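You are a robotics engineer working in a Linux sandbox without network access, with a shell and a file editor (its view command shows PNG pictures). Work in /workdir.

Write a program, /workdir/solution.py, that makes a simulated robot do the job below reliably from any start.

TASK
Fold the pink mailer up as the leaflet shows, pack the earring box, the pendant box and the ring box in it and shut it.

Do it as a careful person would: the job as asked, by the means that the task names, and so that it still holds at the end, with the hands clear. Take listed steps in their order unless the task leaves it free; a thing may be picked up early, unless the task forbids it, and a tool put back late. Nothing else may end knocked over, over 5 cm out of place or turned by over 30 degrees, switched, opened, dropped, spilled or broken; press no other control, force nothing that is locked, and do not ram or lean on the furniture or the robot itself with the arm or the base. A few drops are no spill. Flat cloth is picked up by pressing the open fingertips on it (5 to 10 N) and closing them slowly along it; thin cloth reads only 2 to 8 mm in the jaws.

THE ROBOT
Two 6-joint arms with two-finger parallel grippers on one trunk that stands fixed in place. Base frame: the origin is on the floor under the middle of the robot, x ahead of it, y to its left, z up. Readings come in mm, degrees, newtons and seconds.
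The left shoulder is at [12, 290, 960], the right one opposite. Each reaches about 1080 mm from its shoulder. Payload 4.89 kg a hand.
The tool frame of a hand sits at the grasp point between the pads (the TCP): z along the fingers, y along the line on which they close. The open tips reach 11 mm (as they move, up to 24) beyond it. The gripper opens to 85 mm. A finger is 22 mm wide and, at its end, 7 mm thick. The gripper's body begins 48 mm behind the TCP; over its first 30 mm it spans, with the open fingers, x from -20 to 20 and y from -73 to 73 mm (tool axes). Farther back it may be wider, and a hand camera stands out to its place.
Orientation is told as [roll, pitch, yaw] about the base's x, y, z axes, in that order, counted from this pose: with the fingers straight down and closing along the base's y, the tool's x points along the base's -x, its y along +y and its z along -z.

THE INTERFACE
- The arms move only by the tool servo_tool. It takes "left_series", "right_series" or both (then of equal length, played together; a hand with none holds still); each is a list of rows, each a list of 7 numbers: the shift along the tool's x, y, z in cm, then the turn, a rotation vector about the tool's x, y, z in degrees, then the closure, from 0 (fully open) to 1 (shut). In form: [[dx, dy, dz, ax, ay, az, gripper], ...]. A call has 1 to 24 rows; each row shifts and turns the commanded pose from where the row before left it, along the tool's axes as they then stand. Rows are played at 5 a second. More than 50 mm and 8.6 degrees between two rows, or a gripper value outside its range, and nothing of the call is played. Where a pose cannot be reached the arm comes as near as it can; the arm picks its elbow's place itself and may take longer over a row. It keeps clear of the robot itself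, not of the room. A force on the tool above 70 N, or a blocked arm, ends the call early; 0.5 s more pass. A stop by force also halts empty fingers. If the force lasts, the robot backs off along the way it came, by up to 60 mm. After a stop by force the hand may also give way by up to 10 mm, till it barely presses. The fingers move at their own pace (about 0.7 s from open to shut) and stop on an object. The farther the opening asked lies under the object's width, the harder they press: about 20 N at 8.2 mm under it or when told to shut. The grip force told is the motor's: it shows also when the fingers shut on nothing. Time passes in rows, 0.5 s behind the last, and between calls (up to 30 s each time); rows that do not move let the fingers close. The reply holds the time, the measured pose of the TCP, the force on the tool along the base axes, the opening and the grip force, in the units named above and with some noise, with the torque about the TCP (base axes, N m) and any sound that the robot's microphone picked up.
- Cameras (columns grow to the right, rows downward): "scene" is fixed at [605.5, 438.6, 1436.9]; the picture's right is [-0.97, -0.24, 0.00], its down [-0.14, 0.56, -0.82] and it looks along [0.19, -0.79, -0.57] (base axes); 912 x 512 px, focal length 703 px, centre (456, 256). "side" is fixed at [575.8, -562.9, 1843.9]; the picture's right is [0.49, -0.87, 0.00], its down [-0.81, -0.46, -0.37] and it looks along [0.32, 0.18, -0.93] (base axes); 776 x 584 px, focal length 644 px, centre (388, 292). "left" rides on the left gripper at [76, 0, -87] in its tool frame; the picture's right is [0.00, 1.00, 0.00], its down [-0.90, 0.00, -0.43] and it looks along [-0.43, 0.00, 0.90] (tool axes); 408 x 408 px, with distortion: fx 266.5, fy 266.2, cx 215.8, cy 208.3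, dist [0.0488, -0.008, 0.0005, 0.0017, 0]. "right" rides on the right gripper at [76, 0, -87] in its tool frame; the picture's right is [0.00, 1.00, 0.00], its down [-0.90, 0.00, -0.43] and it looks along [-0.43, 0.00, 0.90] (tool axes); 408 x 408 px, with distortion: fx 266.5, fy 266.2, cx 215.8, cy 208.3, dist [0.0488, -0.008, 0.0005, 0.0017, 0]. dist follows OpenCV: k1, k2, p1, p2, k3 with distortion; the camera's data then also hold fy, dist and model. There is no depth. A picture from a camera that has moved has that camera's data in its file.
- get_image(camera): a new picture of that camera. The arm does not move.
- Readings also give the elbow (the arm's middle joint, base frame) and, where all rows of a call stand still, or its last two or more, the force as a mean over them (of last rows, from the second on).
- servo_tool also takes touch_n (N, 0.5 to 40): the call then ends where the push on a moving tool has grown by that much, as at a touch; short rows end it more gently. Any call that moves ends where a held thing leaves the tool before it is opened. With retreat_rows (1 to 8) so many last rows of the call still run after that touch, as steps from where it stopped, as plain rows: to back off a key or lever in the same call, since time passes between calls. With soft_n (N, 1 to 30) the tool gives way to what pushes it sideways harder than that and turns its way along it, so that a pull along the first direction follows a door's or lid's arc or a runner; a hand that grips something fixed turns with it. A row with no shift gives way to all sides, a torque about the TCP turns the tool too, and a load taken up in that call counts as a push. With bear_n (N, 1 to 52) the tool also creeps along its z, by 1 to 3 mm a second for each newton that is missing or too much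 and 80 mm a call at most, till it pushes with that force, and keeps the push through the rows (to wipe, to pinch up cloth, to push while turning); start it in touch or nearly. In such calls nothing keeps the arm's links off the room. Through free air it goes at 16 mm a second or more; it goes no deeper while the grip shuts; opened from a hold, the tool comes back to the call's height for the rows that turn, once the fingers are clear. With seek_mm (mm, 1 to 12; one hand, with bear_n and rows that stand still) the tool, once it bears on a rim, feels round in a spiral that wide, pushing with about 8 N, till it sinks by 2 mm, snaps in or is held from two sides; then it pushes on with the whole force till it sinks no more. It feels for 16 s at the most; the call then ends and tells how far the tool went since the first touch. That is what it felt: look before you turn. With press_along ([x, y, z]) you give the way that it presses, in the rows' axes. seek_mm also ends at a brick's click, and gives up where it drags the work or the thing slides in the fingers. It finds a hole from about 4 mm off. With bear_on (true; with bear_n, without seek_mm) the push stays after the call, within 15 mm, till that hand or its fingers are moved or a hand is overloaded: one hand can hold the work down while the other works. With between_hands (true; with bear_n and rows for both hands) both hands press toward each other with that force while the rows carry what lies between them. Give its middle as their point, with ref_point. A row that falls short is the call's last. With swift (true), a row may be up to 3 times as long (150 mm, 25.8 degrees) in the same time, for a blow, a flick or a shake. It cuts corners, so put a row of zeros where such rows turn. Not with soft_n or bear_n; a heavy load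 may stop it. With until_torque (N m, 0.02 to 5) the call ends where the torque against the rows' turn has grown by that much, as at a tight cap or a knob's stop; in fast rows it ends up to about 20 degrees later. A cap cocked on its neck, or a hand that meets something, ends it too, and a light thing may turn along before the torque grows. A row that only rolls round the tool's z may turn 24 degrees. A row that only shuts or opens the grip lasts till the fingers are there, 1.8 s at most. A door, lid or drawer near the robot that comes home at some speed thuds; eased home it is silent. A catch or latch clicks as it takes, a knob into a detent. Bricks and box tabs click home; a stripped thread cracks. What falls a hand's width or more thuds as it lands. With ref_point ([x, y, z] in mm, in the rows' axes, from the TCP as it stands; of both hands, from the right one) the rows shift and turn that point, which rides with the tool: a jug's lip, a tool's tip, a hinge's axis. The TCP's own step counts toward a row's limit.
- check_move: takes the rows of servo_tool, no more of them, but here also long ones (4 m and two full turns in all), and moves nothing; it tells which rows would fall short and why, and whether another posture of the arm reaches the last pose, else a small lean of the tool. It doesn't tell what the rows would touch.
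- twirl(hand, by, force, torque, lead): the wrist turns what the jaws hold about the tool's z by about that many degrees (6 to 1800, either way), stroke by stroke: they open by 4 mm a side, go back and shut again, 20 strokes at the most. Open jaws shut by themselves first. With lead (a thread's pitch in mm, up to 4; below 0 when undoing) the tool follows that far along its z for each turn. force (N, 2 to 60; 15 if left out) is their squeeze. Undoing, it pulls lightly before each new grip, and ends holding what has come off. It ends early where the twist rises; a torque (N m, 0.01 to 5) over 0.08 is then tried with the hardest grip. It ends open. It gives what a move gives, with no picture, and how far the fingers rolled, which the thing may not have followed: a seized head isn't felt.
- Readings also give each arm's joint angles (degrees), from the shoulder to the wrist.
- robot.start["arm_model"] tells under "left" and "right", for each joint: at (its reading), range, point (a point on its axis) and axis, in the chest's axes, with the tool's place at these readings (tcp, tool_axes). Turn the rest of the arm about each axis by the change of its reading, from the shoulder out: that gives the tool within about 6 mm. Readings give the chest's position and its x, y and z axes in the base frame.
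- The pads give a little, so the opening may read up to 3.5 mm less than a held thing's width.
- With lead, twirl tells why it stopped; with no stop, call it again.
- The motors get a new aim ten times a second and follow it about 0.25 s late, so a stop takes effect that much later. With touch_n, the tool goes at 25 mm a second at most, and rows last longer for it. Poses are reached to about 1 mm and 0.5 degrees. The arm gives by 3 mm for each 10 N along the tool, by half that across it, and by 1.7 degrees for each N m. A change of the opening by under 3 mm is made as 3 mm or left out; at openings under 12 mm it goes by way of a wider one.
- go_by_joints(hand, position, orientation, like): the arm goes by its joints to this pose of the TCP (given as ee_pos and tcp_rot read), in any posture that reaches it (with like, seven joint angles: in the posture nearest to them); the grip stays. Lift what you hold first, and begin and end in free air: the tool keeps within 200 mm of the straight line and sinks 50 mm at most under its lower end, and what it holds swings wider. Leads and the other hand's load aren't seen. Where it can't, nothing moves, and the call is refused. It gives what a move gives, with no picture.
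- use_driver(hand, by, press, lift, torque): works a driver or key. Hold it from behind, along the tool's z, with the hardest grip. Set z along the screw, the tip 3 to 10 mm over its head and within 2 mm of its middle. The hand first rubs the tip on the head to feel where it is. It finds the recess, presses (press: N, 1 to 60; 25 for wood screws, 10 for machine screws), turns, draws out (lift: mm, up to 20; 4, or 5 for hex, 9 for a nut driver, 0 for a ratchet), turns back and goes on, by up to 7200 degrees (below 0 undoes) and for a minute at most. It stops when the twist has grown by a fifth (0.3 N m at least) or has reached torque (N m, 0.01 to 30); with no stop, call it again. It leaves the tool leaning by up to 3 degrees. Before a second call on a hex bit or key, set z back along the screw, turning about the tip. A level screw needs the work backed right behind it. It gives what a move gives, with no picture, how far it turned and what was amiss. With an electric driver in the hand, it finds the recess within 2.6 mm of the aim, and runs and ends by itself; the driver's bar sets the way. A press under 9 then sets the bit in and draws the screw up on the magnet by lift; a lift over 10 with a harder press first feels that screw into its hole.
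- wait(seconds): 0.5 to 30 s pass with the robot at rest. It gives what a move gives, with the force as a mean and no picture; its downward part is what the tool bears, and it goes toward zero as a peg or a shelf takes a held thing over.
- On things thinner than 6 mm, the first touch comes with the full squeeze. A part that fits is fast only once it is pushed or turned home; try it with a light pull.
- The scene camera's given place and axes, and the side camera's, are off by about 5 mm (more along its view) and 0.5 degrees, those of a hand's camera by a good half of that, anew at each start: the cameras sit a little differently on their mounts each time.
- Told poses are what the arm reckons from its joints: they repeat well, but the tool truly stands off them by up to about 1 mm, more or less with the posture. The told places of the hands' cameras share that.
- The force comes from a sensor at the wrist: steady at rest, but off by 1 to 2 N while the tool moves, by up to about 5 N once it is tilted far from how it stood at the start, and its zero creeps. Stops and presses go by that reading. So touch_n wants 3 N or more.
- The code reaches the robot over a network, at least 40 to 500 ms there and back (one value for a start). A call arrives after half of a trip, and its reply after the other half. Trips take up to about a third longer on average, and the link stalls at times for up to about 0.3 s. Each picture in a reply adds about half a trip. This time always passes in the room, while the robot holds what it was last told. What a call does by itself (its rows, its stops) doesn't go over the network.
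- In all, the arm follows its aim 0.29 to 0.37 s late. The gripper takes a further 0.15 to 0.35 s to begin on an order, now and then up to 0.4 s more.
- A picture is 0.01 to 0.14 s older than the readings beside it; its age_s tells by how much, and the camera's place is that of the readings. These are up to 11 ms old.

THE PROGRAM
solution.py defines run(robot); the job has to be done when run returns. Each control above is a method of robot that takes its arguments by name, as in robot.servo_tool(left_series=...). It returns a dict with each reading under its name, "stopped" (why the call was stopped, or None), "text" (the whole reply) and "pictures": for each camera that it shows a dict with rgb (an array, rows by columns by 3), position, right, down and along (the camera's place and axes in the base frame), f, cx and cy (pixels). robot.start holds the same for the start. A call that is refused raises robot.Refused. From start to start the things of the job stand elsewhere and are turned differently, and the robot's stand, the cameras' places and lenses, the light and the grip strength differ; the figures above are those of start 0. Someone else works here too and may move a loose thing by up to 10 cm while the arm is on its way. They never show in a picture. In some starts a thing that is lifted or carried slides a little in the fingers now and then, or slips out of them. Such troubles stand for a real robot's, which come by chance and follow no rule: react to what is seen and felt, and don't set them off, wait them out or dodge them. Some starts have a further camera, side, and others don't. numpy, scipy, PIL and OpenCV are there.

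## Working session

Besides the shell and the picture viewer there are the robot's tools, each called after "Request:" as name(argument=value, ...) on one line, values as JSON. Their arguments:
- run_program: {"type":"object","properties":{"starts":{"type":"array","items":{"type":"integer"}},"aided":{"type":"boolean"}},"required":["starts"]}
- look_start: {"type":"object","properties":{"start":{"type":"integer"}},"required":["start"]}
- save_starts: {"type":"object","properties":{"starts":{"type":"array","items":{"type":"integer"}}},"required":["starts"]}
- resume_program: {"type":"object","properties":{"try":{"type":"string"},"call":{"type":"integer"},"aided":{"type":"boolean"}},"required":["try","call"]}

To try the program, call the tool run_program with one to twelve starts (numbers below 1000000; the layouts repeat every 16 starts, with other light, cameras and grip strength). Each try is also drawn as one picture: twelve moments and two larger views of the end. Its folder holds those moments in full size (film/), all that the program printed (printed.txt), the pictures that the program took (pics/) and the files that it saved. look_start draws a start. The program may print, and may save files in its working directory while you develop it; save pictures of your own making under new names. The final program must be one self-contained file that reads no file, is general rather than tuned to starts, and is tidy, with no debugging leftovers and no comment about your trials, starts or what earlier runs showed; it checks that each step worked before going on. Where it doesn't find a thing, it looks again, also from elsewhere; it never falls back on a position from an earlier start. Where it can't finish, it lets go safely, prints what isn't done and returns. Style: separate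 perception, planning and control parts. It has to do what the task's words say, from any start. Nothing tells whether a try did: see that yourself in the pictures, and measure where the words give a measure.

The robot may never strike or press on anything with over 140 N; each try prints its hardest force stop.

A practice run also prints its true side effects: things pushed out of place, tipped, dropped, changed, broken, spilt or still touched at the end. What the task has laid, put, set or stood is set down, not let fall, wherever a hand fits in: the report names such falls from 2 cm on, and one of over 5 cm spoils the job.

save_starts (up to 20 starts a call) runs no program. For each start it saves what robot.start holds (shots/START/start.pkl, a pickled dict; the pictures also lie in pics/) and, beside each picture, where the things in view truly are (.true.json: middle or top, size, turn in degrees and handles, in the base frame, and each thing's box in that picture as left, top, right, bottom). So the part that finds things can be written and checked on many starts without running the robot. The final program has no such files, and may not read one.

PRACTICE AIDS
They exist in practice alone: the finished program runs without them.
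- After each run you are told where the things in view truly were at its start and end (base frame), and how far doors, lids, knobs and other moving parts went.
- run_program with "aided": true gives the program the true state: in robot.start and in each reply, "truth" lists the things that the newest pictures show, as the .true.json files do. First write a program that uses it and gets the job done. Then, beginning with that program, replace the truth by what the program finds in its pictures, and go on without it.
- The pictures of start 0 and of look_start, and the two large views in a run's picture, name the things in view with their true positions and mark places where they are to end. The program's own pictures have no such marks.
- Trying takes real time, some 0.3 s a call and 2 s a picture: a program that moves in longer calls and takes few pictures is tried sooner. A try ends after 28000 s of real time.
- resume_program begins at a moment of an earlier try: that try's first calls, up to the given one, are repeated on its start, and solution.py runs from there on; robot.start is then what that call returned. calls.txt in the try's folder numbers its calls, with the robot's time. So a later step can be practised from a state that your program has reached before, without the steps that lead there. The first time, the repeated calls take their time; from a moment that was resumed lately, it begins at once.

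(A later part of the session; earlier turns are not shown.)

```bash
cd /workdir; cat parts/2_perception.py
```

```text
# =============================================================================
# Perception
# =============================================================================

Table = namedtuple("Table", "z edge")  # height of the top, x of the front edge


class Shot:
    """A white-balanced picture of the hand's camera, with the parts that the robot hides."""

    def __init__(self, picture, robot_spheres):
        self.told_place = np.array(picture["position"], float)
        self.told_axes = np.array([picture["right"], picture["down"], picture["along"]], float).T
        self.focal = np.array([picture["f"], picture.get("fy", picture["f"])], float)
        self.centre = np.array([picture["cx"], picture["cy"]], float)
        self.distortion = np.array(picture.get("dist", np.zeros(5)), float)
        self.mount(np.zeros(6))

        rgb = cv2.GaussianBlur(np.asarray(picture["rgb"], np.float32), (0, 0), 0.6)
        self.size = rgb.shape[1::-1]
        pixels = rgb[::3, ::3].reshape(-1, 3)
        low, high = np.percentile(pixels[:, 1], (88, 98))
        self.rgb = rgb / np.median(pixels[(pixels[:, 1] >= low) & (pixels[:, 1] <= high)], axis=0)
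        self.bright = self.rgb.max(axis=2)
        self.red = (self.rgb[..., 0] - self.rgb[..., 1]) / (self.bright + 0.03)
        self.blue = (self.rgb[..., 2] - self.rgb[..., 1]) / (self.bright + 0.03)
        self.open = self._open_view(robot_spheres)

        pink = np.minimum(self.red, 0.75 * self.red + 2 * self.blue) * (self.bright > 0.1)
        clearly = pink[(pink > 0.04) & (self.open > 0)]
        level = np.clip(np.median(clearly), 0.07, 0.22) if clearly.size else 0.2
        self.pink = np.clip(pink / level, 0, 1).astype(np.float32)

    def mount(self, error):
        """Corrects the camera's told place by a shift and a turn in its own axes."""
        self.place = self.told_place + self.told_axes @ error[:3]
        self.axes = self.told_axes @ rotation_matrix(error[3:])

    def _open_view(self, spheres):
        u, v = np.meshgrid(*(np.arange(1.5, size, 4) for size in self.size))
        rays = np.dstack([(u - self.centre[0]) / self.focal[0], (v - self.centre[1]) / self.focal[1], np.ones_like(u)])
        rays /= np.linalg.norm(rays, axis=2, keepdims=True)
        centres, radii = (spheres[:, :3] - self.place) @ self.axes, spheres[:, 3] + 2.5
        outside = np.linalg.norm(centres, axis=1) > radii + 12
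        centres, radii = centres[outside], radii[outside]
        along = rays @ centres.T
        hidden = ((along > 0) & ((centres ** 2).sum(axis=1) - along ** 2 < radii ** 2)).any(axis=2)
        view = cv2.resize((~hidden).astype(np.float32), self.size, interpolation=cv2.INTER_NEAREST)
        return cv2.erode(view, np.ones((7, 7)), borderType=cv2.BORDER_CONSTANT, borderValue=0)

    def project(self, points):
        local = (np.asarray(points) - self.place) @ self.axes
        flat = np.clip(local[..., :2] / np.maximum(local[..., 2:], 1.0), -1.5, 1.5)
        x, y = flat[..., 0], flat[..., 1]
        k1, k2, p1, p2, k3 = self.distortion
        r2 = x * x + y * y
        radial = 1 + r2 * (k1 + r2 * (k2 + r2 * k3))
        return self.centre + self.focal * np.stack([x * radial + 2 * p1 * x * y + p2 * (r2 + 2 * x * x),
                                                    y * radial + 2 * p2 * x * y + p1 * (r2 + 2 * y * y)], axis=-1)


def sample(image, pixels):
    """The image's values at pixel places of any shape; 0 outside it."""
    flat = np.asarray(pixels, np.float32).reshape(-1, 2)
    padded = np.resize(flat, (-(-len(flat) // 256) * 256 or 256, 2)).reshape(-1, 256, 2)
    values = cv2.remap(image, padded, None, cv2.INTER_LINEAR)
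    return values.reshape(-1, *image.shape[2:])[:len(flat)].reshape(np.shape(pixels)[:-1] + image.shape[2:])


class Plan:
    """A level grid over the table, rows along x and columns along y."""

    def __init__(self, z, cell, xs=(420, 1240), ys=(-1000, 150)):
        self.cell, self.origin = cell, np.array([xs[0], ys[0]], float)
        x, y = np.meshgrid(np.arange(*xs, cell), np.arange(*ys, cell), indexing="ij")
        self.points = np.dstack([x, y, np.full(x.shape, z)]).astype(float)

    def of(self, shot, image):
        """A shot's image laid on the grid, and where the shot covers the grid."""
        pixels = shot.project(self.points)
        return sample(image, pixels), sample(shot.open, pixels) > 0.9

    def at(self, image, points):
        return sample(image, ((np.asarray(points)[..., :2] - self.origin) / self.cell)[..., ::-1])


# ---- the mailer

def rim_samples(outline):
    """Points along an outline, and the outward direction at each."""
    corners = np.array(outline, float)
    after = np.roll(corners, -1, axis=0)
    sense = np.sign((corners[:, 0] * after[:, 1] - corners[:, 1] * after[:, 0]).sum())
    points, normals = [], []
    for a, b in zip(corners, after):
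        count = max(1, round(np.linalg.norm(b - a) / 4))
        points += [a + (b - a) * (i + 0.5) / count for i in range(count)]
        normals += [sense * unit([b[1] - a[1], a[0] - b[0]])] * count
    return np.array(points), np.array(normals)


RIMS = {name: rim_samples(panel.outline) for name, panel in PANELS.items()}
HINGES = [name for name, panel in PANELS.items() if panel.parent]


def facing_points(card, name, shot, points):
    """Points of a panel's outline in the base frame, on the face that the camera sees."""
    R, t = card.placed(name)
    face = THICKNESS if (shot.place - t) @ R[:, 2] > HINGE_Z else 0.0
    return np.c_[points, np.full(len(points), face)] @ R.T + t


def silhouette(card, shot):
    mask = np.zeros((2 * shot.size[1], 2 * shot.size[0]), np.uint8)
    for name, panel in PANELS.items():
        faces = [facing_points(card, name, shot, panel.outline)]
        if panel.parent:
            root = [p for p in panel.outline if abs(np.dot(np.subtract(p, panel.hinge), panel.outward)) < 0.01]
            faces.append(np.array([card.point(part, *p, z) for part in (name, panel.parent)
                                   for p in root for z in (0, THICKNESS)]))
        polygons = [np.round((2 * shot.project(face) + 0.5) * 16).astype(np.int32) for face in faces]
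        for polygon in polygons[:1] + [cv2.convexHull(fold) for fold in polygons[1:]]:
            cv2.fillPoly(mask, [polygon], 1, shift=4)
    return cv2.resize(mask.astype(np.float32), shot.size, interpolation=cv2.INTER_AREA)


def outline_points(card, shot):
    """Points of the card that make its outline in a shot: places, panels, pixels and outward pixel directions."""
    points, owners, tangents, outs = [], [], [], []
    for name, (rim, normals) in RIMS.items():
        R = card.placed(name)[0]
        points.append(facing_points(card, name, shot, rim))
        tangents.append(normals[:, ::-1] * [-1, 1] @ R[:, :2].T)
        outs.append(normals @ R[:, :2].T)
        owners += [name] * len(rim)
    points, tangents, outs = np.vstack(points), np.vstack(tangents), np.vstack(outs)
    pixels = shot.project(points)
    normals = (shot.project(points + tangents) - pixels)[:, ::-1] * [-1, 1]
    normals *= np.sign((normals * (shot.project(points + outs) - pixels)).sum(axis=1, keepdims=True))
    length = np.linalg.norm(normals, axis=1)
    normals /= np.maximum(length, 1e-6)[:, None]
    across = pixels[:, None] + normals[:, None] * np.array([-3, -1.3, 1.3, 3])[:, None]
    mask = sample(silhouette(card, shot), across)
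    keep = (mask[:, :2].min(axis=1) > 0.7) & (mask[:, 2:].max(axis=1) < 0.3) & (length > 0.15) \
        & (sample(shot.open, across).min(axis=1) > 0.9)
    return points[keep], np.array(owners)[keep], pixels[keep], normals[keep]


def pink_edges(shot, pixels, normals, reach):
    """How far out along each normal the pink ends, and how clearly."""
    offsets = np.arange(-reach - 2, reach + 2.1, 0.5)
    profile = sample(shot.pink, pixels[:, None] + normals[:, None] * offsets[:, None])
    count = len(offsets) - 8
    step = sum(profile[:, i:i + count] - profile[:, 8 - i:8 - i + count] for i in range(1, 4)) / 3
    offsets = offsets[4:-4]
    best = np.clip(np.argmax(step * (1 - 0.5 * (offsets / reach) ** 2), axis=1), 1, count - 2)
    before, peak, after = (step[np.arange(len(best)), best + i] for i in (-1, 0, 1))
    return offsets[best] + 0.5 * np.clip((before - after) / np.minimum(2 * (before + after - 2 * peak), -1e-6), -1, 1), peak


def moves_with(name, hinge):
    return name is not None and (name == hinge or moves_with(PANELS[name].parent, hinge))


CARRIED = {hinge: [name for name in PANELS if moves_with(name, hinge)] for hinge in HINGES}


def outline_equations(card, shot, reach):
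    """Misfits of the outline in pixels, their clearness, and their change with each unknown.

    The unknowns: x, y, z, yaw, the hinge angles, the mount's six errors, and the outline's swell.
    """
    points, owners, pixels, normals = outline_points(card, shot)
    misfit, clearness = pink_edges(shot, pixels, normals, reach)
    slope = np.stack([((shot.project(points + 0.1 * axis) - pixels) * normals).sum(axis=1) / 0.1
                      for axis in np.eye(3)], axis=1)

    def turning(axis, pivot):
        return (slope * np.cross(axis, points - pivot)).sum(axis=1) * math.radians(1)

    columns = [*slope.T, turning(UP, card.frame.o)]
    for name in HINGES:
        parent, hinge, outward, _ = PANELS[name]
        axis = card.placed(parent)[0] @ [outward[1], -outward[0], 0]
        columns.append(turning(axis, card.point(parent, *hinge)) * np.isin(owners, CARRIED[name]))
    columns += [-slope @ axis for axis in shot.axes.T] + [-turning(axis, shot.place) for axis in shot.axes.T]
    return misfit, clearness, np.stack(columns + [np.ones(len(points))], axis=1)


def fit_outline(shots, card, mount, spreads, calibrating=False):
    """Fits the card, and when calibrating its height and the camera's mount, to the pink outlines.

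    Gives the card, the mount and the share of the outline that fits.
    """
    start = np.r_[card.frame.o, card.frame.yaw, [card.angle(name) for name in HINGES], mount, 0.0]
    spread = np.r_[100, 100, spreads.get("z", 1e-3), 100, [spreads[name] for name in HINGES],
                   np.array([4, 4, 4, 0.4, 0.4, 0.4]) * (1 if calibrating else 1e-4), 0.4]
    values, share = start.copy(), 0.0
    for reach in (14, 14, 9, 9, 5, 5, 3, 3, 3):
        parts = [outline_equations(card, shot, reach) for shot in shots]
        misfit, clearness, J = (np.concatenate(part) for part in zip(*parts))
        if len(misfit) < 25:
            return card, mount, 0.0
        misfit, step = misfit - values[-1], np.zeros(len(values))
        for scale in (0.5 * reach, 0.3 * reach, 0.2 * reach):
            weight = (clearness > 0.3) / (1 + ((misfit - J @ step) / scale) ** 2) ** 2 / (0.3 * reach) ** 2
            step = np.linalg.solve((J.T * weight) @ J + np.diag(spread ** -2.0),
                                   (J.T * weight) @ misfit + (start - values) / spread ** 2)
        values += step
        card, mount = Card(Frame(*values[:4]), zip(HINGES, values[4:-7])), values[-7:-1]
        for shot in shots:
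            shot.mount(mount)
        share = float(np.mean((clearness > 0.3) & (abs(misfit - J @ step) < 1.3)))
    return card, mount, share


def agreement(card, shots):
    """Pink pixels that the card covers, less the others that it covers."""
    return sum(float((silhouette(card, shot) * (2 * shot.pink - 1) * shot.open).sum()) for shot in shots)


def search_card(shots, card, yaws):
    """The frame, among all places and the given yaws, at which the card covers the pink best."""
    plan = Plan(card.frame.o[2] + THICKNESS, 5.0)
    layers = [plan.of(shot, shot.pink) for shot in shots]
    pink = sum((2 * image - 1) * seen for image, seen in layers) / np.maximum(1, sum(seen for _, seen in layers))
    half = 52
    pink = np.pad(pink, half).astype(np.float32)
    best = (-np.inf, card.frame)
    for yaw in yaws:
        turned = card.moved(Frame(*card.frame.o, yaw))
        stamp = np.zeros((2 * half + 1, 2 * half + 1), np.float32)
        for name, panel in PANELS.items():
            corners = np.array([turned.point(name, *p) for p in panel.outline])
            rays = corners - shots[0].place
            shadow = shots[0].place + rays * (plan.points[0, 0, 2] - shots[0].place[2]) / rays[:, 2:]
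            cells = (shadow - card.frame.o)[:, 1::-1] / plan.cell + half
            cv2.fillPoly(stamp, [np.round(cells * 16).astype(np.int32)], 1.0, shift=4)
        _, score, _, (column, row) = cv2.minMaxLoc(cv2.matchTemplate(pink, stamp, cv2.TM_CCORR))
        if score > best[0]:
            best = (score, Frame(*plan.points[row, column, :2], card.frame.o[2], yaw))
    return card.moved(best[1])


# ---- the small boxes

def box_colours(shot, name, shaded=False):
    """Where a shot shows the colour that marks the box, and where the colour of its top.

    In the mailer's shade, white turns pinkish.
    """
    if name == "pendant box":
        mark = top = (shot.red < -0.12) & (shot.blue < -0.09) & (shot.blue < 0.45 * shot.red)
    elif name == "ring box":
        mark = top = (shot.blue > 0.2) & (shot.red < -0.03) & (shot.blue > -1.3 * shot.red)
    else:
        reddest, darkest = (0.17, 0.45) if shaded else (0.08, 0.62)
        top = (shot.red > -0.07) & (shot.red < reddest) & (abs(shot.blue + 0.055) < 0.145) & (shot.bright > darkest)
        mark = (shot.red > 0.15) & (shot.blue > -0.07) & (shot.bright > 0.4)
    return tuple((mask & (shot.bright > 0.15)).astype(np.float32) for mask in (mark, top))


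def placed_points(poses, z, points):
    """Points of a box for each of the poses (x, y, yaw)."""
    c, s = np.cos(np.radians(poses[:, 2:])), np.sin(np.radians(poses[:, 2:]))
    x, y, height = np.transpose(points)
    return np.dstack([poses[:, :1] + c * x - s * y, poses[:, 1:2] + s * x + c * y, z + height + 0 * c])


def box_scores(shot, name, poses, z, colours, width):
    """How well the box's top, at each pose, has the right colour and a sharp rim all round."""
    half_x, half_y, height = np.array(BOXES[name]) * [0.5, 0.5, 1]
    rim, normals = rim_samples([(-half_x, -half_y), (half_x, -half_y), (half_x, half_y), (-half_x, half_y)])
    inner, outer, band = (shot.project(placed_points(poses, z, np.c_[rim + normals * d, np.full(len(rim), height)]))
                          for d in (-width, width, -3.5))
    inside, seen = sample(shot.rgb, inner), sample(shot.open, outer)
    if name == "earring box":
        step = (inside - sample(shot.rgb, outer))[..., 1]
    else:
        step = np.linalg.norm(inside - sample(shot.rgb, outer), axis=2)
    edge = np.tanh(step / 0.25) * seen
    return edge.mean(axis=1) * (0.2 + 0.8 * sample(colours[1], band).mean(axis=1))


def fit_box(shot, name, middle, z, colours):
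    """The best pose of the box near a place, and its score."""
    pixel = np.linalg.norm(np.r_[middle, z] - shot.place) / shot.focal[0]
    best, score = np.array([*middle, 0.0]), 0.0
    for shift, spin, width in ((np.arange(-12, 13, 3), np.arange(0, 180, 7.5), 2.2),
                               (np.arange(-3, 3.1, 1), np.arange(-6, 6.1, 2), 1.4),
                               (np.arange(-1, 1.1, 0.25), np.arange(-2, 2.1, 0.5), 1.0)):
        poses = best + np.array(np.meshgrid(shift, shift, spin)).reshape(3, -1).T
        scores = box_scores(shot, name, poses, z, colours, max(width, 1.1 * pixel))
        best, score = poses[scores.argmax()], float(scores.max())
    return Frame(*best[:2], z, best[2]), score


def search_box(shot, name, z, mailer=None):
    """Tries the box on every patch of its marking colour, or on those in the mailer; gives the best pose and its score."""
    size, colours = BOXES[name], box_colours(shot, name, shaded=mailer is not None)
    plan = Plan(z + size[2], 2.0)
    mark, seen = plan.of(shot, colours[0])
    span = 7 if name == "earring box" else int(min(size[:2]) / plan.cell)
    cover = cv2.GaussianBlur(cv2.blur(mark * seen, (span, span)), (0, 0), span / 5)
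    if name == "earring box":
        top = plan.of(shot, colours[1])[0]
        around = (cv2.blur(top, (19, 19)) * 19 ** 2 - cv2.blur(top, (11, 11)) * 11 ** 2) / (19 ** 2 - 11 ** 2)
        cover *= around > 0.6
    if mailer is not None:
        cover *= within_walls(mailer, plan.points)
    found = (None, 0.0)
    for _ in range(4):
        _, peak, _, (column, row) = cv2.minMaxLoc(cover)
        if peak < 0.2:
            break
        cv2.circle(cover, (column, row), 15, 0, -1)
        found = max(found, fit_box(shot, name, plan.points[row, column, :2], z, colours), key=lambda fit: fit[1])
    return found


# ---- the table

def front_edge(shots, z):
    """Where the bright table top begins, seen from the robot."""
    plan = Plan(z, 1.0, xs=(400, 850), ys=(-800, -200))
    rises = np.zeros(len(plan.points) - 6)
    for shot in shots:
        light, seen = plan.of(shot, np.clip(shot.rgb.min(axis=2), 0.5, 0.9))
        rises += ((light[6:] - light[:-6]) * (seen[6:] & seen[:-6])).sum(axis=1)
    near_top = np.flatnonzero(rises > 0.9 * rises.max())
    return float(plan.points[3:, 0, 0][near_top].mean())


def clutter_map(shot, boxes, name):
    """A plan round the named box, and how much each of its cells is taken by other things."""
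    x, y, z = boxes[name].o
    plan = Plan(z, 2.0, xs=(x - 200, x + 200), ys=(y - 200, y + 200))
    plain = (abs(shot.red) < 0.08) & (abs(shot.blue) < 0.1)
    blank = (shot.pink > 0.6) & (shot.red < 0.33) & (shot.bright > 0.6)
    taken = np.where(blank | (plain & (shot.bright > 0.45)), 0.0, np.where(plain, 0.3, 1.0))
    taken, seen = plan.of(shot, taken.astype(np.float32))
    taken[~seen] = 0.3

    def under(points, which):
        return (abs(boxes[which].local(points)[..., :2]) < np.array(BOXES[which][:2]) / 2 + 2).all(axis=2)

    lifted = plan.points + (shot.place - plan.points) * BOXES[name][2] / (shot.place[2] - z)
    taken[under(lifted, name) | under(plan.points, name)] = 0.0
    for other in boxes.keys() - {name}:
        taken[under(plan.points, other)] = 1.0
    return plan, taken


class Eyes:
    """Finds the things in shots of the right hand's camera, whose mount it calibrates on the flat blank."""

    FITS = 0.62

    def __init__(self):
        self.mount = np.zeros(6)

    def shot(self, picture, robot_spheres):
        shot = Shot(picture, robot_spheres)
        shot.mount(self.mount)
        return shot

    def find_blank(self, shots, z):
        """The flat blank anywhere on a table of about this height, or None."""
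        spreads = dict.fromkeys(HINGES, 0.3)
        card = search_card(shots, Card(Frame(800, -400, z, 0)), range(0, 360, 4))
        card, _, share = fit_outline(shots, card, self.mount, {**spreads, "z": 30})
        return card if share > 0.4 else None

    def calibrate(self, shots, card):
        """Calibrates on shots of the flat blank from several sides; gives the blank, or None."""
        card, mount, share = fit_outline(shots, card, self.mount, dict.fromkeys(HINGES, 0.3), calibrating=True)
        if share > 0.8:
            self.mount = mount
        for shot in shots:
            shot.mount(self.mount)
        return card if share > 0.8 else None

    def fit_card(self, shots, guess, doubtful=()):
        """The mailer, near the guess or elsewhere, with the doubtful hinges at any angle; or None."""
        spreads = {name: 20 if name in doubtful else 0.5 if guess.angle(name) in (0, LOCKED.get(name)) else 3
                   for name in HINGES}
        card, _, share = fit_outline(shots, guess, self.mount, spreads)
        if share < 0.8:
            flat = guess.angle("back wall") < 20
            yaws = guess.frame.yaw + (np.arange(0, 360, 4) if flat else np.arange(-60, 61, 4))
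            found = search_card(shots, search_card(shots, guess, yaws), yaws)
            card, _, share = max((card, None, share), fit_outline(shots, found, self.mount, spreads), key=lambda fit: fit[2])
        changed = {}
        for name in doubtful:
            scores = {angle: agreement(card.folded({name: angle}), shots) for angle in range(0, 91, 10)}
            angle = max(scores, key=scores.get)
            if scores[angle] > agreement(card, shots) + 60:
                changed[name] = angle
        if changed:
            card, _, share = fit_outline(shots, card.folded(changed), self.mount, spreads)
        self.share = share
        if share < self.FITS:
            return None
        return guess.moved(card.frame).folded({name: card.angle(name) for name in doubtful})

    def find_box(self, shots, name, z, mailer=None):
        """A box standing at height z, anywhere or in the mailer with that frame; or None."""
        box, score = max((search_box(shot, name, z, mailer) for shot in shots), key=lambda fit: fit[1])
        self.score = score
        return box if score > 0.45 else None
```

```bash
cd /workdir; cat parts/3_control.py; cat parts/4_planning.py
```

```text
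# =============================================================================
# Control
# =============================================================================

ROWS_PER_CALL = 24
COMPLIANCE = np.array([0.15, 0.15, 0.3])  # mm per newton along the tool's axes
FINGERS_DOWN = np.diag([-1.0, 1.0, -1.0])


class Slipped(Trouble):
    """What the hand held has left it."""


class Link:
    """The robot, with its latest readings."""

    def __init__(self, robot):
        self.robot = robot
        self.readings = robot.start
        self.sounds = []

    def servo(self, side, rows, **options):
        try:
            self.readings = self.robot.servo_tool(**{f"{side}_series": rows}, **options)
        except self.robot.Refused as refusal:
            raise Trouble(f"a move was refused: {refusal}")
        self.sounds.append(str(self.readings.get("heard") or ""))
        return self.readings

    def picture(self, camera):
        return self.robot.get_image(camera=camera)["pictures"][camera]


def rows_between(start, poses, step, turn_step):
    """The poses, with more put in so that no row is longer than the steps."""
    fine = []
    for pose in poses:
        shift, spin = pose.p - start.p, rotation_vector(start.R.T @ pose.R)
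        count = max(1, math.ceil(max(np.linalg.norm(shift) / step, np.linalg.norm(spin) / turn_step) - 1e-6))
        fine += [Pose(start.p + shift * i / count, start.R @ rotation_matrix(spin * i / count), pose.w)
                 for i in range(1, count + 1)]
        start = pose
    return fine


def servo_row(a, b):
    closure = min(1.0, max(0.0, 1 - b.w / FULL_OPENING))
    return [float(v) for v in (*(a.R.T @ (b.p - a.p) / 10), *rotation_vector(a.R.T @ b.R), closure)]


class Hand:
    """Moves one hand through poses of the base frame."""

    def __init__(self, link, side):
        self.link, self.side = link, side
        self.arm = Arm(link.robot.start, side)
        self.other = None
        self.aim = self.pose()
        self.tare = self.force()
        self.kept_height = None

    def reading(self, name):
        return np.array(self.link.readings[f"{self.side}_{name}"], float)

    def opening(self):
        return float(self.reading("opening"))

    def force(self):
        return self.reading("contact_force")

    def joints(self):
        return self.reading("joint angles")[self.arm.moving]

    def pose(self):
        R = Rotation.from_euler("xyz", self.reading("tcp_rot"), degrees=True).as_matrix() @ FINGERS_DOWN
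        return Pose(self.reading("ee_pos"), R, min(self.opening(), FULL_OPENING))

    def spheres(self):
        return np.vstack([hand_spheres(self.pose()), self.arm.spheres(self.joints())])

    def resync(self):
        """Takes the robot's aim from the measured pose and the load that deflects it."""
        p, R, _ = self.pose()
        load = self.force() - self.tare
        if np.linalg.norm(load) > 2:
            p = p - R @ (COMPLIANCE * (R.T @ load))
        self.aim = Pose(p, R, self.aim.w)

    def check(self, poses):
        """Refuses a way that is out of reach or that meets the other arm."""
        others, joints = self.other.spheres(), self.joints()
        before = sphere_gap(self.spheres(), others)
        for pose in poses:
            joints = self.arm.inverse(pose, joints)
            if joints is None:
                raise Trouble(f"the {self.side} hand cannot reach {pose.p.round()}")
            if sphere_gap(np.vstack([hand_spheres(pose), self.arm.spheres(joints)]), others) < min(0, before - 2):
                raise Trouble(f"the {self.side} hand would meet the other arm at {pose.p.round()}")

    def check_arrival(self, reply):
        """A row that falls short ends its call, and the aim stays where the arm got to."""
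        if "short" in reply["text"]:
            print(reply["text"][:500])
            wanted = self.aim.p
            self.resync()
            if np.linalg.norm(self.aim.p - wanted) > 15:
                raise Trouble(f"the {self.side} hand fell short of {wanted.round()}")

    def follow(self, poses, step=40.0, turn_step=8.0, holding=False, **options):
        """Goes through the poses; tells whether a touch ended the move."""
        todo = rows_between(self.aim, poses, step, turn_step)
        self.check(todo)
        while todo:
            part, todo = todo[:ROWS_PER_CALL], todo[ROWS_PER_CALL:]
            rows = [servo_row(a, b) for a, b in zip([self.aim] + part, part)]
            reply = self.link.servo(self.side, rows, **options)
            self.aim = part[-1]
            if not reply["stopped"]:
                self.check_arrival(reply)
                continue
            self.resync()
            self.other.restore()
            reason = str(reply["stopped"])
            if "as much as was asked" in reason:
                return True
            if "left the tool" not in reason:
                raise Trouble(f"the {self.side} hand was stopped: {reason}")
            if holding:
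                raise Slipped(f"the {self.side} hand lost its hold")
            row = re.search(r"stopped in row (\d+)", reply["text"])
            todo = rows_between(self.aim, part[int(row.group(1)) - 1 if row else -1:] + todo, step, turn_step)
        return False

    def go(self, pose, **options):
        return self.follow([pose], **options)

    def shift(self, shift, **options):
        return self.go(shifted(self.aim, shift), **options)

    def grip(self, w):
        self.go(self.aim._replace(w=w))
        return self.opening()

    def travel(self, pose, height):
        """Goes to a pose in free air, crossing at or above a height, and comes to rest."""
        start, goal = self.aim, self.arm.track([pose])
        if goal is None:
            raise Trouble(f"the {self.side} hand cannot reach {pose.p.round()}")
        a, b = (p + UP * max(0.0, height - p[2]) for p in (start.p, pose.p))
        joints, goal = self.joints(), goal[0]
        count = int(abs(goal - joints)[3:].max() / 40) + 1
        way = [start._replace(p=a)] if a[2] > start.p[2] else []
        way += [Pose(a + (b - a) * i / count, self.arm.forward(joints + (goal - joints) * i / count)[1], pose.w)
                for i in range(1, count)]
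        self.follow(way + [pose._replace(p=b), pose, pose])
        self.tare = self.force()
        self.resync()

    def feel_down(self, pose, above=5.0, below=8.0, force=4.0):
        """Comes down on a surface expected at the pose; gives how much higher it lay, or None."""
        if self.go(shifted(pose, UP * above), touch_n=4 * force) or \
                self.go(shifted(pose, -UP * below), touch_n=force):
            return self.aim.p[2] - pose.p[2]
        return None

    def bear_down(self, force):
        """Presses straight down and keeps pressing while the other hand works."""
        down = [float(v) for v in self.aim.R.T @ -UP]
        self.follow([self.aim] * 4, bear_n=force, bear_on=True, press_along=down)
        self.resync()

    def keep_height(self, height):
        """Holds the TCP at a measured height against a springy load."""
        self.kept_height = None
        for _ in range(5):
            error = height - self.pose().p[2]
            if abs(error) < 0.5:
                break
            self.follow([shifted(self.aim, UP * error)] * 4)
        self.kept_height = height

    def restore(self):
        """A stop of either hand takes the preload off both; this puts it back."""
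        if self.kept_height is not None:
            self.resync()
            self.keep_height(self.kept_height)

    def lift_off(self, shift):
        """Ends a press and moves clear."""
        self.kept_height = None
        self.resync()
        self.shift(shift)
        self.tare = self.force()
        self.resync()

    def best_roll(self, poses):
        """The poses, or the same with the tool rolled half a turn, whichever suits the wrist."""
        choices = []
        for option in (poses, [rolled(pose, 180) for pose in poses]):
            course = self.arm.track(option)
            if course is not None:
                choices.append((abs(course[:, -1]).max(), option))
        if not choices:
            raise Trouble(f"the {self.side} hand cannot follow the way from {poses[0].p.round()}")
        return min(choices, key=lambda choice: choice[0])[1]


# =============================================================================
# Planning
# =============================================================================

# A crease is pushed on from below, `along` its hinge and `radius` from it, round to `overfold`, by fingers
# that stand `skew` to it.  It then springs back to about `rest`, and has to stay over `least`.
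Crease = namedtuple("Crease", "name along radius overfold skew rest least")
# Where the mailer lies for a step: `inset` from the table's front edge, the base's y, and its yaw.
Station = namedtuple("Station", "inset y yaw")
# Where on the mailer the left hand pins it down, and how that hand stands.
Pin = namedtuple("Pin", "x y azimuth camera_below")

# for each edge of the blank: the stations that let it overhang, the pin and the creases
CREASING = (
    ((Station(93, -295, 180),), Pin(-45, -3, -70, False),
     (Crease("right front ear", -70, 33, 170, -10, 88, 65), Crease("right back ear", 70, 33, 170, 15, 88, 65),
      Crease("right outer wall", 0, 85, 93, -22, 41, 28))),
    ((Station(203, -350, 90),), Pin(45, 115, -70, True),
     (Crease("flap", -25, 31, 135, 10, 66, 50),)),
    ((Station(61, -385, 25), Station(78, -385, 15), Station(93, -385, 5)), Pin(30, 30, -75, True),
     (Crease("left front ear", -70, 33, 170, 17, 88, 65), Crease("left back ear", 70, 33, 170, -15, 88, 65),
      Crease("left outer wall", 0, 85, 93, 22, 41, 28))),
)
CREASING_TILT = 36.0
ASSEMBLY = Station(55, -335, -90)
TURNING_SPOT = Station(135, -410, None)
# end of the mailer: pin, the fingers' lean at the start and the end of the swing, angle at rest
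WALL_RAISING = {1: (Pin(-20, -20, -50, True), -33, 45, 40), -1: (Pin(-5, 20, -90, False), -48, 38, 45)}
SHOULDER = (12.0, -290.0)
WALL_TOP = 51.5
WALL_READS = 9.4  # the opening on a rolled side wall
# The boxes go into a row along the mailer's X.  The hand does not fit next to the side walls, so a box is set
# down at `entry`, gripped at `grip_height` and turned by `roll`, and is then nudged to its `slot`.  The last one
# is let go just above the floor, as there is no room for the fingers between its neighbours.
Packing = namedtuple("Packing", "name grip_height entry roll slot")
PACKING = (Packing("earring box", 6, 11, 0, 42.5), Packing("pendant box", 7, -33, 10, -48.5),
           Packing("ring box", 11, None, 0, None))
LAST_DROP = 10.5
PACKING_LEAN = 27.0
PACKING_Y = 0.0
GRIP_SPARE = 14.0


def station_frame(table, station):
    return Frame(table.edge + station.inset, station.y, table.z, station.yaw)


def left_rest(table):
    return Pose(np.array([520.0, 220.0, table.z + 260]), leaning(-70, 0), 0.0)


def view(target, distance, azimuth=0.0, tilt=0.0, camera_below=True):
    """A pose from which the hand's camera sees the target clear of the fingers."""
    R = leaning(azimuth, tilt, camera_below)
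    return Pose(np.asarray(target) - R[:, 2] * distance, R, FULL_OPENING)


def table_views(z):
    """Views that cover the table before the right arm, first from high up and then from nearer."""
    rows = ((715, 340), (830, 240), (680, 240))
    return [view((x, y, z), distance) for i, (x, distance) in enumerate(rows) for y in (-640, -410, -180)[::(-1) ** i]]


def calibration_views(blank):
    middle = blank.frame(*BLANK_MIDDLE)
    return [view(middle, *way) for way in ((190, -75, 10), (290, 0, 0), (190, 80, 10), (300, 55, 32))]


def top_view(card):
    return view(card.frame(0, 20), 290)


def front_view(card):
    """A view of the open mailer's front wall, wings and flap."""
    return view(card.frame(0, 45, 55), 175, 0, 16)


def inside_view(card):
    return view(card.frame(0, 0, 20), 170, 0, 15)


def side_views(card):
    """Views of the mailer from its right, which leave room for the left hand."""
    return [view(card.frame(*BLANK_MIDDLE), *way) for way in ((300, 55, 32), (330, 85, 35), (380, 35, 30))]


def tip_against(point, normal, R):
    """The shut fingers, with their foremost corner along the normal on the plane through the point."""
    corners = np.array([[x, y, tip_reach(0)] for x in (-PAD_HALF_WIDTH, PAD_HALF_WIDTH)
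                        for y in (-PAD_THICKNESS, PAD_THICKNESS)]) @ R.T
    depth = corners @ normal
    weights = np.exp((depth - depth.max()) / 2)
    corner = weights @ corners / weights.sum()
    return Pose(point - corner - normal * (depth.max() - corner @ normal), R, 0.0)


def blank_route(start, goal, table, most_turn=180.0):
    """Frames that take the blank from start toward goal; wide turns are made where there is room."""
    change = wrap(goal.yaw - start.yaw)
    keys = [start]
    if abs(change) > 20:
        spot = np.array([table.edge + TURNING_SPOT.inset, TURNING_SPOT.y, table.z])
        made = float(np.clip(change, -most_turn, most_turn))
        for yaw in start.yaw + np.linspace(0, made, int(abs(made) / 10) + 2):
            keys.append(Frame(*(spot - turn(UP, yaw) @ [*BLANK_MIDDLE, 0]), yaw))
    if abs(change) <= most_turn:
        keys.append(Frame(*goal.o, start.yaw + change))
    return [start] + [a.toward(b, share) for a, b in zip(keys, keys[1:])
                      for share in np.linspace(0, 1, int(np.linalg.norm(b.o - a.o) / 30) + 2)[1:]]


def within_reach(point):
    return np.linalg.norm(point[:2] - SHOULDER) < 930


def slide_way(route, table):
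    """The way of the open fingertips that drags the flat blank along the route for as long as they stay on
    the table, and the frame that the blank comes to.

    It turns best when pressed on a side wall.  It lags behind the fingers, so they go and turn a little further.
    """
    options, start = [], route[0]
    for x in (-126, 126, 0):
        way = [Pose(start(x, 0) + 1.05 * (frame(x, 0) - start(x, 0)) + UP * (THICKNESS + tip_reach(FULL_OPENING)),
                    tool_axes(-UP, turn(UP, 1.25 * (frame.yaw - start.yaw)) @ start.ex), FULL_OPENING)
               for frame in route]
        rooms = [(pose.p[0] - 50 * abs(pose.R[0, 1]) - table.edge) * within_reach(pose.p) for pose in way]
        count = next((i for i, room in enumerate(rooms) if room < 20), len(way))
        if count > 1:
            options.append((x != 0, count, min(rooms), way[:count]))
    if not options:
        raise Trouble("the mailer lies where it cannot be dragged")
    way = max(options, key=lambda option: option[:3])[3]
    return way, route[len(way) - 1]


def carry_way(card, route):
    """The way of fingers that pinch the upright right back ear and take the blank along the route."""
    x, y, _ = card.frame.local(card.point("right back ear", 103, 70))
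    return [Pose(frame(x, y, 36), tool_axes(-UP, frame.ey), 0.0) for frame in route]


def pin_pose(card, pin):
    return tip_against(card.frame(pin.x, pin.y, THICKNESS), -UP, leaning(pin.azimuth, 35, pin.camera_below))


def crease_way(card, crease):
    """Approach, push and retreat of the shut fingers that fold an overhanging panel up and over."""
    _, hinge, outward, _ = PANELS[crease.name]
    spot = np.array(hinge) + np.array(outward) * crease.radius + np.abs(outward[::-1]) * crease.along
    overhang = max(np.dot(point - spot, outward) for name in CARRIED[crease.name] for point in PANELS[name].outline)
    away = card.frame.vector(*outward)
    R = leaning(math.degrees(math.atan2(-away[1], -away[0])) + crease.skew, CREASING_TILT)

    def pushing(angle, gap=0.0):
        folded = card.folded({crease.name: angle})
        return tip_against(folded.point(crease.name, *spot, -gap), folded.placed(crease.name)[0][:, 2], R)

    under = pushing(0, 1.4 * overhang + 7)
    beside = shifted(under, away * (overhang + 14))
    most = crease.overfold
    push = [pushing(angle) for angle in np.linspace(0, most, int(most / 12) + 2)]
    retreat = [pushing(angle, (most - angle) * 0.1) for angle in np.linspace(most, most / 2, 5)[1:]]
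    retreat.append(shifted(pushing(most / 2, 24), -25 * R[:, 2]))
    return [shifted(beside, UP * 70), beside, under], push + push[-1:] * 2, retreat


def best_station(table, stations, pin, creases, left_arm, right_arm):
    """The station at which both arms work most at ease."""
    def strain(station):
        card = Card(station_frame(table, station))
        return max([left_arm.strain([pin_pose(card, pin)])]
                   + [right_arm.strain(crease_way(card, crease)[0]) for crease in creases])

    return min(stations, key=strain)


def wall_way(card, s):
    """The way of fingers that pinch a right ear and swing its wall up."""
    _, first_lean, last_lean, _ = WALL_RAISING[s]
    wall, ear, upright = f"{ENDS[s]} wall", f"right {ENDS[s]} ear", 93.0
    way = []
    for angle in np.linspace(card.angle(wall), upright, 14):
        lean = first_lean + (last_lean - first_lean) * angle / upright
        fingers = card.frame.vector(0, s * sind(lean), -cosd(lean))
        spot = card.folded({wall: angle, ear: 90}).point(ear, 115.5, s * 81)
        way.append(Pose(spot - 7 * fingers, tool_axes(fingers, card.frame.ey), 0.0))
    return way


def clamp_way(card):
    """Fingertips on the corners of both right ears, which stand the back and front wall up as they sink and close."""
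    def corner(angle):
        along, out = 30.8, 44.5
        return 49 + along * cosd(angle) - out * sind(angle), HINGE_Z + along * sind(angle) + out * cosd(angle)

    def pressing(back, front, give, spare):
        (y_back, z), (y_front, _) = corner(back), corner(front)
        w = float(np.clip(y_back + y_front + spare, 13, FULL_OPENING))
        return Pose(card.frame(80.5, (y_back - y_front) / 2, z - give + tip_reach(w)), tool_axes(-UP, card.frame.ex), w)

    # the fingers sink ahead of their closing, or they would slip over the corners
    start = [pressing(card.angle("back wall"), card.angle("front wall"), give, 2) for give in (0, 4, 4.5)]
    first = 2 * int(max(card.angle("back wall"), card.angle("front wall"), 44) / 2) + 2
    return start + [pressing(a, a, np.interp(a, (60, 80), (5.5, 3)), np.interp(a, (58, 76), (5, -2)))
                    for a in range(first, 89, 2)]


def side_pose(frame, k, inward, height, tilt, w, y=5.0, lean=25.0):
    """Fingers astride a side wall, told by the outer pad's tip from the wall's foot."""
    across = -k * frame.ex * cosd(tilt) + UP * sind(tilt)
    fingers = (-k * frame.ex * sind(tilt) - UP * cosd(tilt)) * cosd(lean) + frame.ey * sind(lean)
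    tip = frame(k * (83 - inward), y, HINGE_Z + height)
    return Pose(tip + across * w / 2 - fingers * tip_reach(w), tool_axes(fingers, -frame.ey), w)


def roll_way(frame, k):
    """One finger stands the outer wall up while the other turns the inner wall over and down."""
    steps = ((-104, 16, 45, 40), (-75, 38, 45, 40), (-45, 48, 45, 40), (-20, 45, 45, 40), (-3, 40, 45, 40),
             (-2, 39, 22, 40), (-2, 38, 0, 40), (-2, 27, 0, 36), (-2, 11, 0, 27))
    return [side_pose(frame, k, *step) for step in steps]


def wall_top_pose(frame, k):
    return tip_against(frame(k * 77, 0, WALL_TOP), -UP, side_pose(frame, k, 0, 0, 0, 0, lean=20).R)


def wing_pose(frame, k, angle):
    """Shut fingers from the side, on the back of a wing of the upright lid."""
    skew = np.interp(angle, (90, 170), (0, 22))
    R = tool_axes(frame.vector(-k * cosd(skew) * sind(65), sind(skew) * sind(65), -cosd(65)), UP)
    along, normal = frame.vector(k * cosd(angle), -sind(angle)), frame.vector(-k * sind(angle), -cosd(angle))
    spot = frame(k * 72.3, 50.5, 101.5) + along * 29 - normal * HINGE_Z
    p = tip_against(spot, normal, R).p
    return Pose(np.r_[p[:2], spot[2] - tip_reach(0) * R[2, 2]], R, 0.0)


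def wing_way(frame, k, overfold):
    """Approach, push and retreat of the shut fingers that fold a wing."""
    start = shifted(wing_pose(frame, k, 0), 10 * frame.ey)
    approach = [shifted(start, frame.vector(50 * k, 0, 40)), shifted(start, frame.vector(40 * k, 0)), start]
    push = [wing_pose(frame, k, angle) for angle in (*range(10, 181, 10), *[overfold] * 5)]
    retreat = [wing_pose(frame, k, angle) for angle in range(170, 69, -20)]
    return approach, push, retreat + [shifted(retreat[-1], frame.vector(60 * k, 0, 30))]


def lid_pose(frame, lid, flap, lean, w=None, reach=27.0):
    """One fingertip on the lid and one on the flap, or, with an opening given, on the lid alone."""
    ridge = np.array([50.5 - 94.5 * sind(lid), 49.5 + 94.5 * cosd(lid)])
    down_lid, fingers = np.array([sind(lid), -cosd(lid)]), np.array([sind(lean), -cosd(lean)])
    across = np.array([cosd(lean), sind(lean)])
    on_lid = ridge + HINGE_Z * np.array([cosd(lid), sind(lid)])
    if w is None:
        both = lid + flap
        on_flap = ridge + reach * np.array([-sind(both), cosd(both)]) + HINGE_Z * np.array([cosd(both), sind(both)])
        on_lid = on_lid + down_lid * ((on_flap - on_lid) @ fingers) / (down_lid @ fingers)
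        w = float((on_lid - on_flap) @ across)
    else:
        on_lid = on_lid + down_lid * reach
    p = on_lid - across * w / 2 - fingers * tip_reach(w)
    return Pose(frame(0, *p), tool_axes(frame.vector(0, *fingers), frame.ex), w)


def lid_way(frame, lid):
    """Tuck: the fingers astride the flap's crease bring the lid down from an angle and squeeze the flap in behind
    the front wall.  Press: the hand stands up, and its rear finger presses the lid home."""
    steps = ((4, 76, 0), (20, 78, 0), (30, 82, 0), (38, 92, 0), (45, 102, 6), (51, 112, 16), (58, 116, 24),
             (65, 116, 30), (71, 113, 32))
    tuck = [lid_pose(frame, *step) for step in ((lid, 68, max(0, lid - 56)), *steps) if step[0] >= lid]
    press = [lid_pose(frame, angle, 90, lean, 37, 26) for angle, lean in ((77, 18), (81, 4), (86, 0), (91, 0), (96, 0))]
    return tuck + press[:1], press[1:]


def steadying_pose(frame):
    """The end of the shut fingers on the left wall's outer top edge, clear of the lid's way."""
    R = leaning(frame.yaw, 38)
    return Pose(frame(-84.5, -10, WALL_TOP - 0.5) + R @ [4, 0, -tip_reach(0)], R, 0.0)


def lid_top_pose(frame):
    """Shut fingers on the shut lid, near its front."""
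    return tip_against(frame(0, -28, WALL_TOP), -UP, tool_axes(-UP, frame.ex))


def box_grip(box, size, lean, height, quarter=0):
    """Open fingers round a box, leaning toward its Y (turned by quarters), their lowest corner at a height."""
    frame, width = Frame(*box.o, box.yaw + 90 * quarter), size[quarter % 2]
    R = tool_axes(frame.vector(0, sind(lean), -cosd(lean)), -frame.ey)
    tip = frame(0, 0.25 * (size[2] - height) * sind(lean), height + PAD_HALF_WIDTH * sind(lean))
    return Pose(tip - R[:, 2] * tip_reach(width), R, width + GRIP_SPARE)


def like_yaws(box, size, yaw):
    """The box's frame, told with the turn nearest to the yaw among those that look the same."""
    return Frame(*box.o, yaw + wrap(box.yaw - yaw, 90 if size[0] == size[1] else 180))


def parking_spots(table, blank):
    """Places for the small boxes that are clear of the blank, now and while it is worked on."""
    rim = np.array([blank.frame(*point) for points, _ in RIMS.values() for point in points])
    spots = [Frame(table.edge + inset, y, table.z, ASSEMBLY.yaw)
             for y in (-745, -660, -830) for inset in (55, 140, 225)]
    return [spot for spot in spots if np.linalg.norm(rim - spot.o, axis=1).min() > 55 and within_reach(spot.o)]


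def parking_moves(box, size, spot, clutter):
    """Pairs of a grip and a set-down, those first that keep the hand best clear of other things."""
    plan, taken = clutter
    goal = like_yaws(spot, size, box.yaw)
    ring = np.array([[cosd(angle), sind(angle)] for angle in range(0, 360, 45)])
    moves = []
    for quarter in range(4):
        for lean in (0, 18, 32):
            for roll in (0, 180):
                grip, drop = (rolled(box_grip(frame, size, lean, 4, quarter), roll) for frame in (box, goal))
                spheres = hand_spheres(grip)
                under = plan.at(taken, spheres[:, None, :2] + spheres[:, None, 3:] * ring).mean(axis=1)
                lowness = np.interp(spheres[:, 2] - spheres[:, 3] - box.o[2], (20, 30, 70, 85), (1, 0.4, 0.2, 0))
                twist = 2 + grip.R[0, 0] + drop.R[0, 0]
                moves.append(((under * lowness * spheres[:, 3]).sum() + 0.1 * lean + 0.5 * twist, grip, drop))
    return [move[1:] for move in sorted(moves, key=lambda move: move[0])]


def packing_way(frame, packing, x, drop):
    """The way of the shut fingers from beside the mailer to over a box's place, and the pose at that place."""
    size = BOXES[packing.name]

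    def holding(*place):
        return box_grip(Frame(*frame(*place), frame.yaw), size, PACKING_LEAN, packing.grip_height)._replace(w=0)

    level, heel = holding(x, PACKING_Y, THICKNESS + drop), frame(x + size[0] / 2, 0, THICKNESS)
    R = turn(frame.ey, packing.roll)
    goal = Pose(heel + R @ (level.p - heel), R @ level.R, 0.0)
    way = [holding(170, -20, 32), holding(150, -20, 60), holding(x, -20, 60), holding(x, -6, 58)]
    return way + [shifted(goal, frame.vector(0, -4, 35)), shifted(goal, UP * 26)], goal


def packing_axes(frame):
    return tool_axes(frame.vector(0, sind(PACKING_LEAN), -cosd(PACKING_LEAN)), -frame.ey)


def nudge_pose(frame, size, x, y, k):
    """Shut fingers at the upper rim of a box whose middle is at (x, y), on the side away from k."""
    R = packing_axes(frame)
    corner = frame(x - k * (size[0] / 2 + PAD_THICKNESS), y - 2, THICKNESS + size[2] - 4.5)
    return Pose(corner - R @ [PAD_HALF_WIDTH, 0, tip_reach(0)], R, 0.0)


def wing_clearance(card, boxes):
    """How much room the wings' tips will have beside the boxes, which are told in the mailer's frame."""
    corners = np.array([box(x * BOXES[name][0] / 2, y * BOXES[name][1] / 2)
                        for name, box in boxes.items() for x in (-1, 1) for y in (-1, 1)])
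    return min(72.3 - HINGE_Z + 38.7 * cosd(card.angle(f"{side} wing")) - (k * corners[:, 0]).max()
               for k, side in SIDES.items())


def closing_up_pose(frame, x, y, w):
    """Open fingertips on the tops of the two outer boxes, either side of the middle one at (x, y)."""
    right, left = (BOXES[packing.name][2] for packing in PACKING[:2])
    R = turn(frame.ey, math.degrees((left - right) / 65)) @ packing_axes(frame)
    return Pose(frame(x, y - 2, THICKNESS + (left + right) / 2) - R @ [PAD_HALF_WIDTH, 0, tip_reach(w)], R, w)
```

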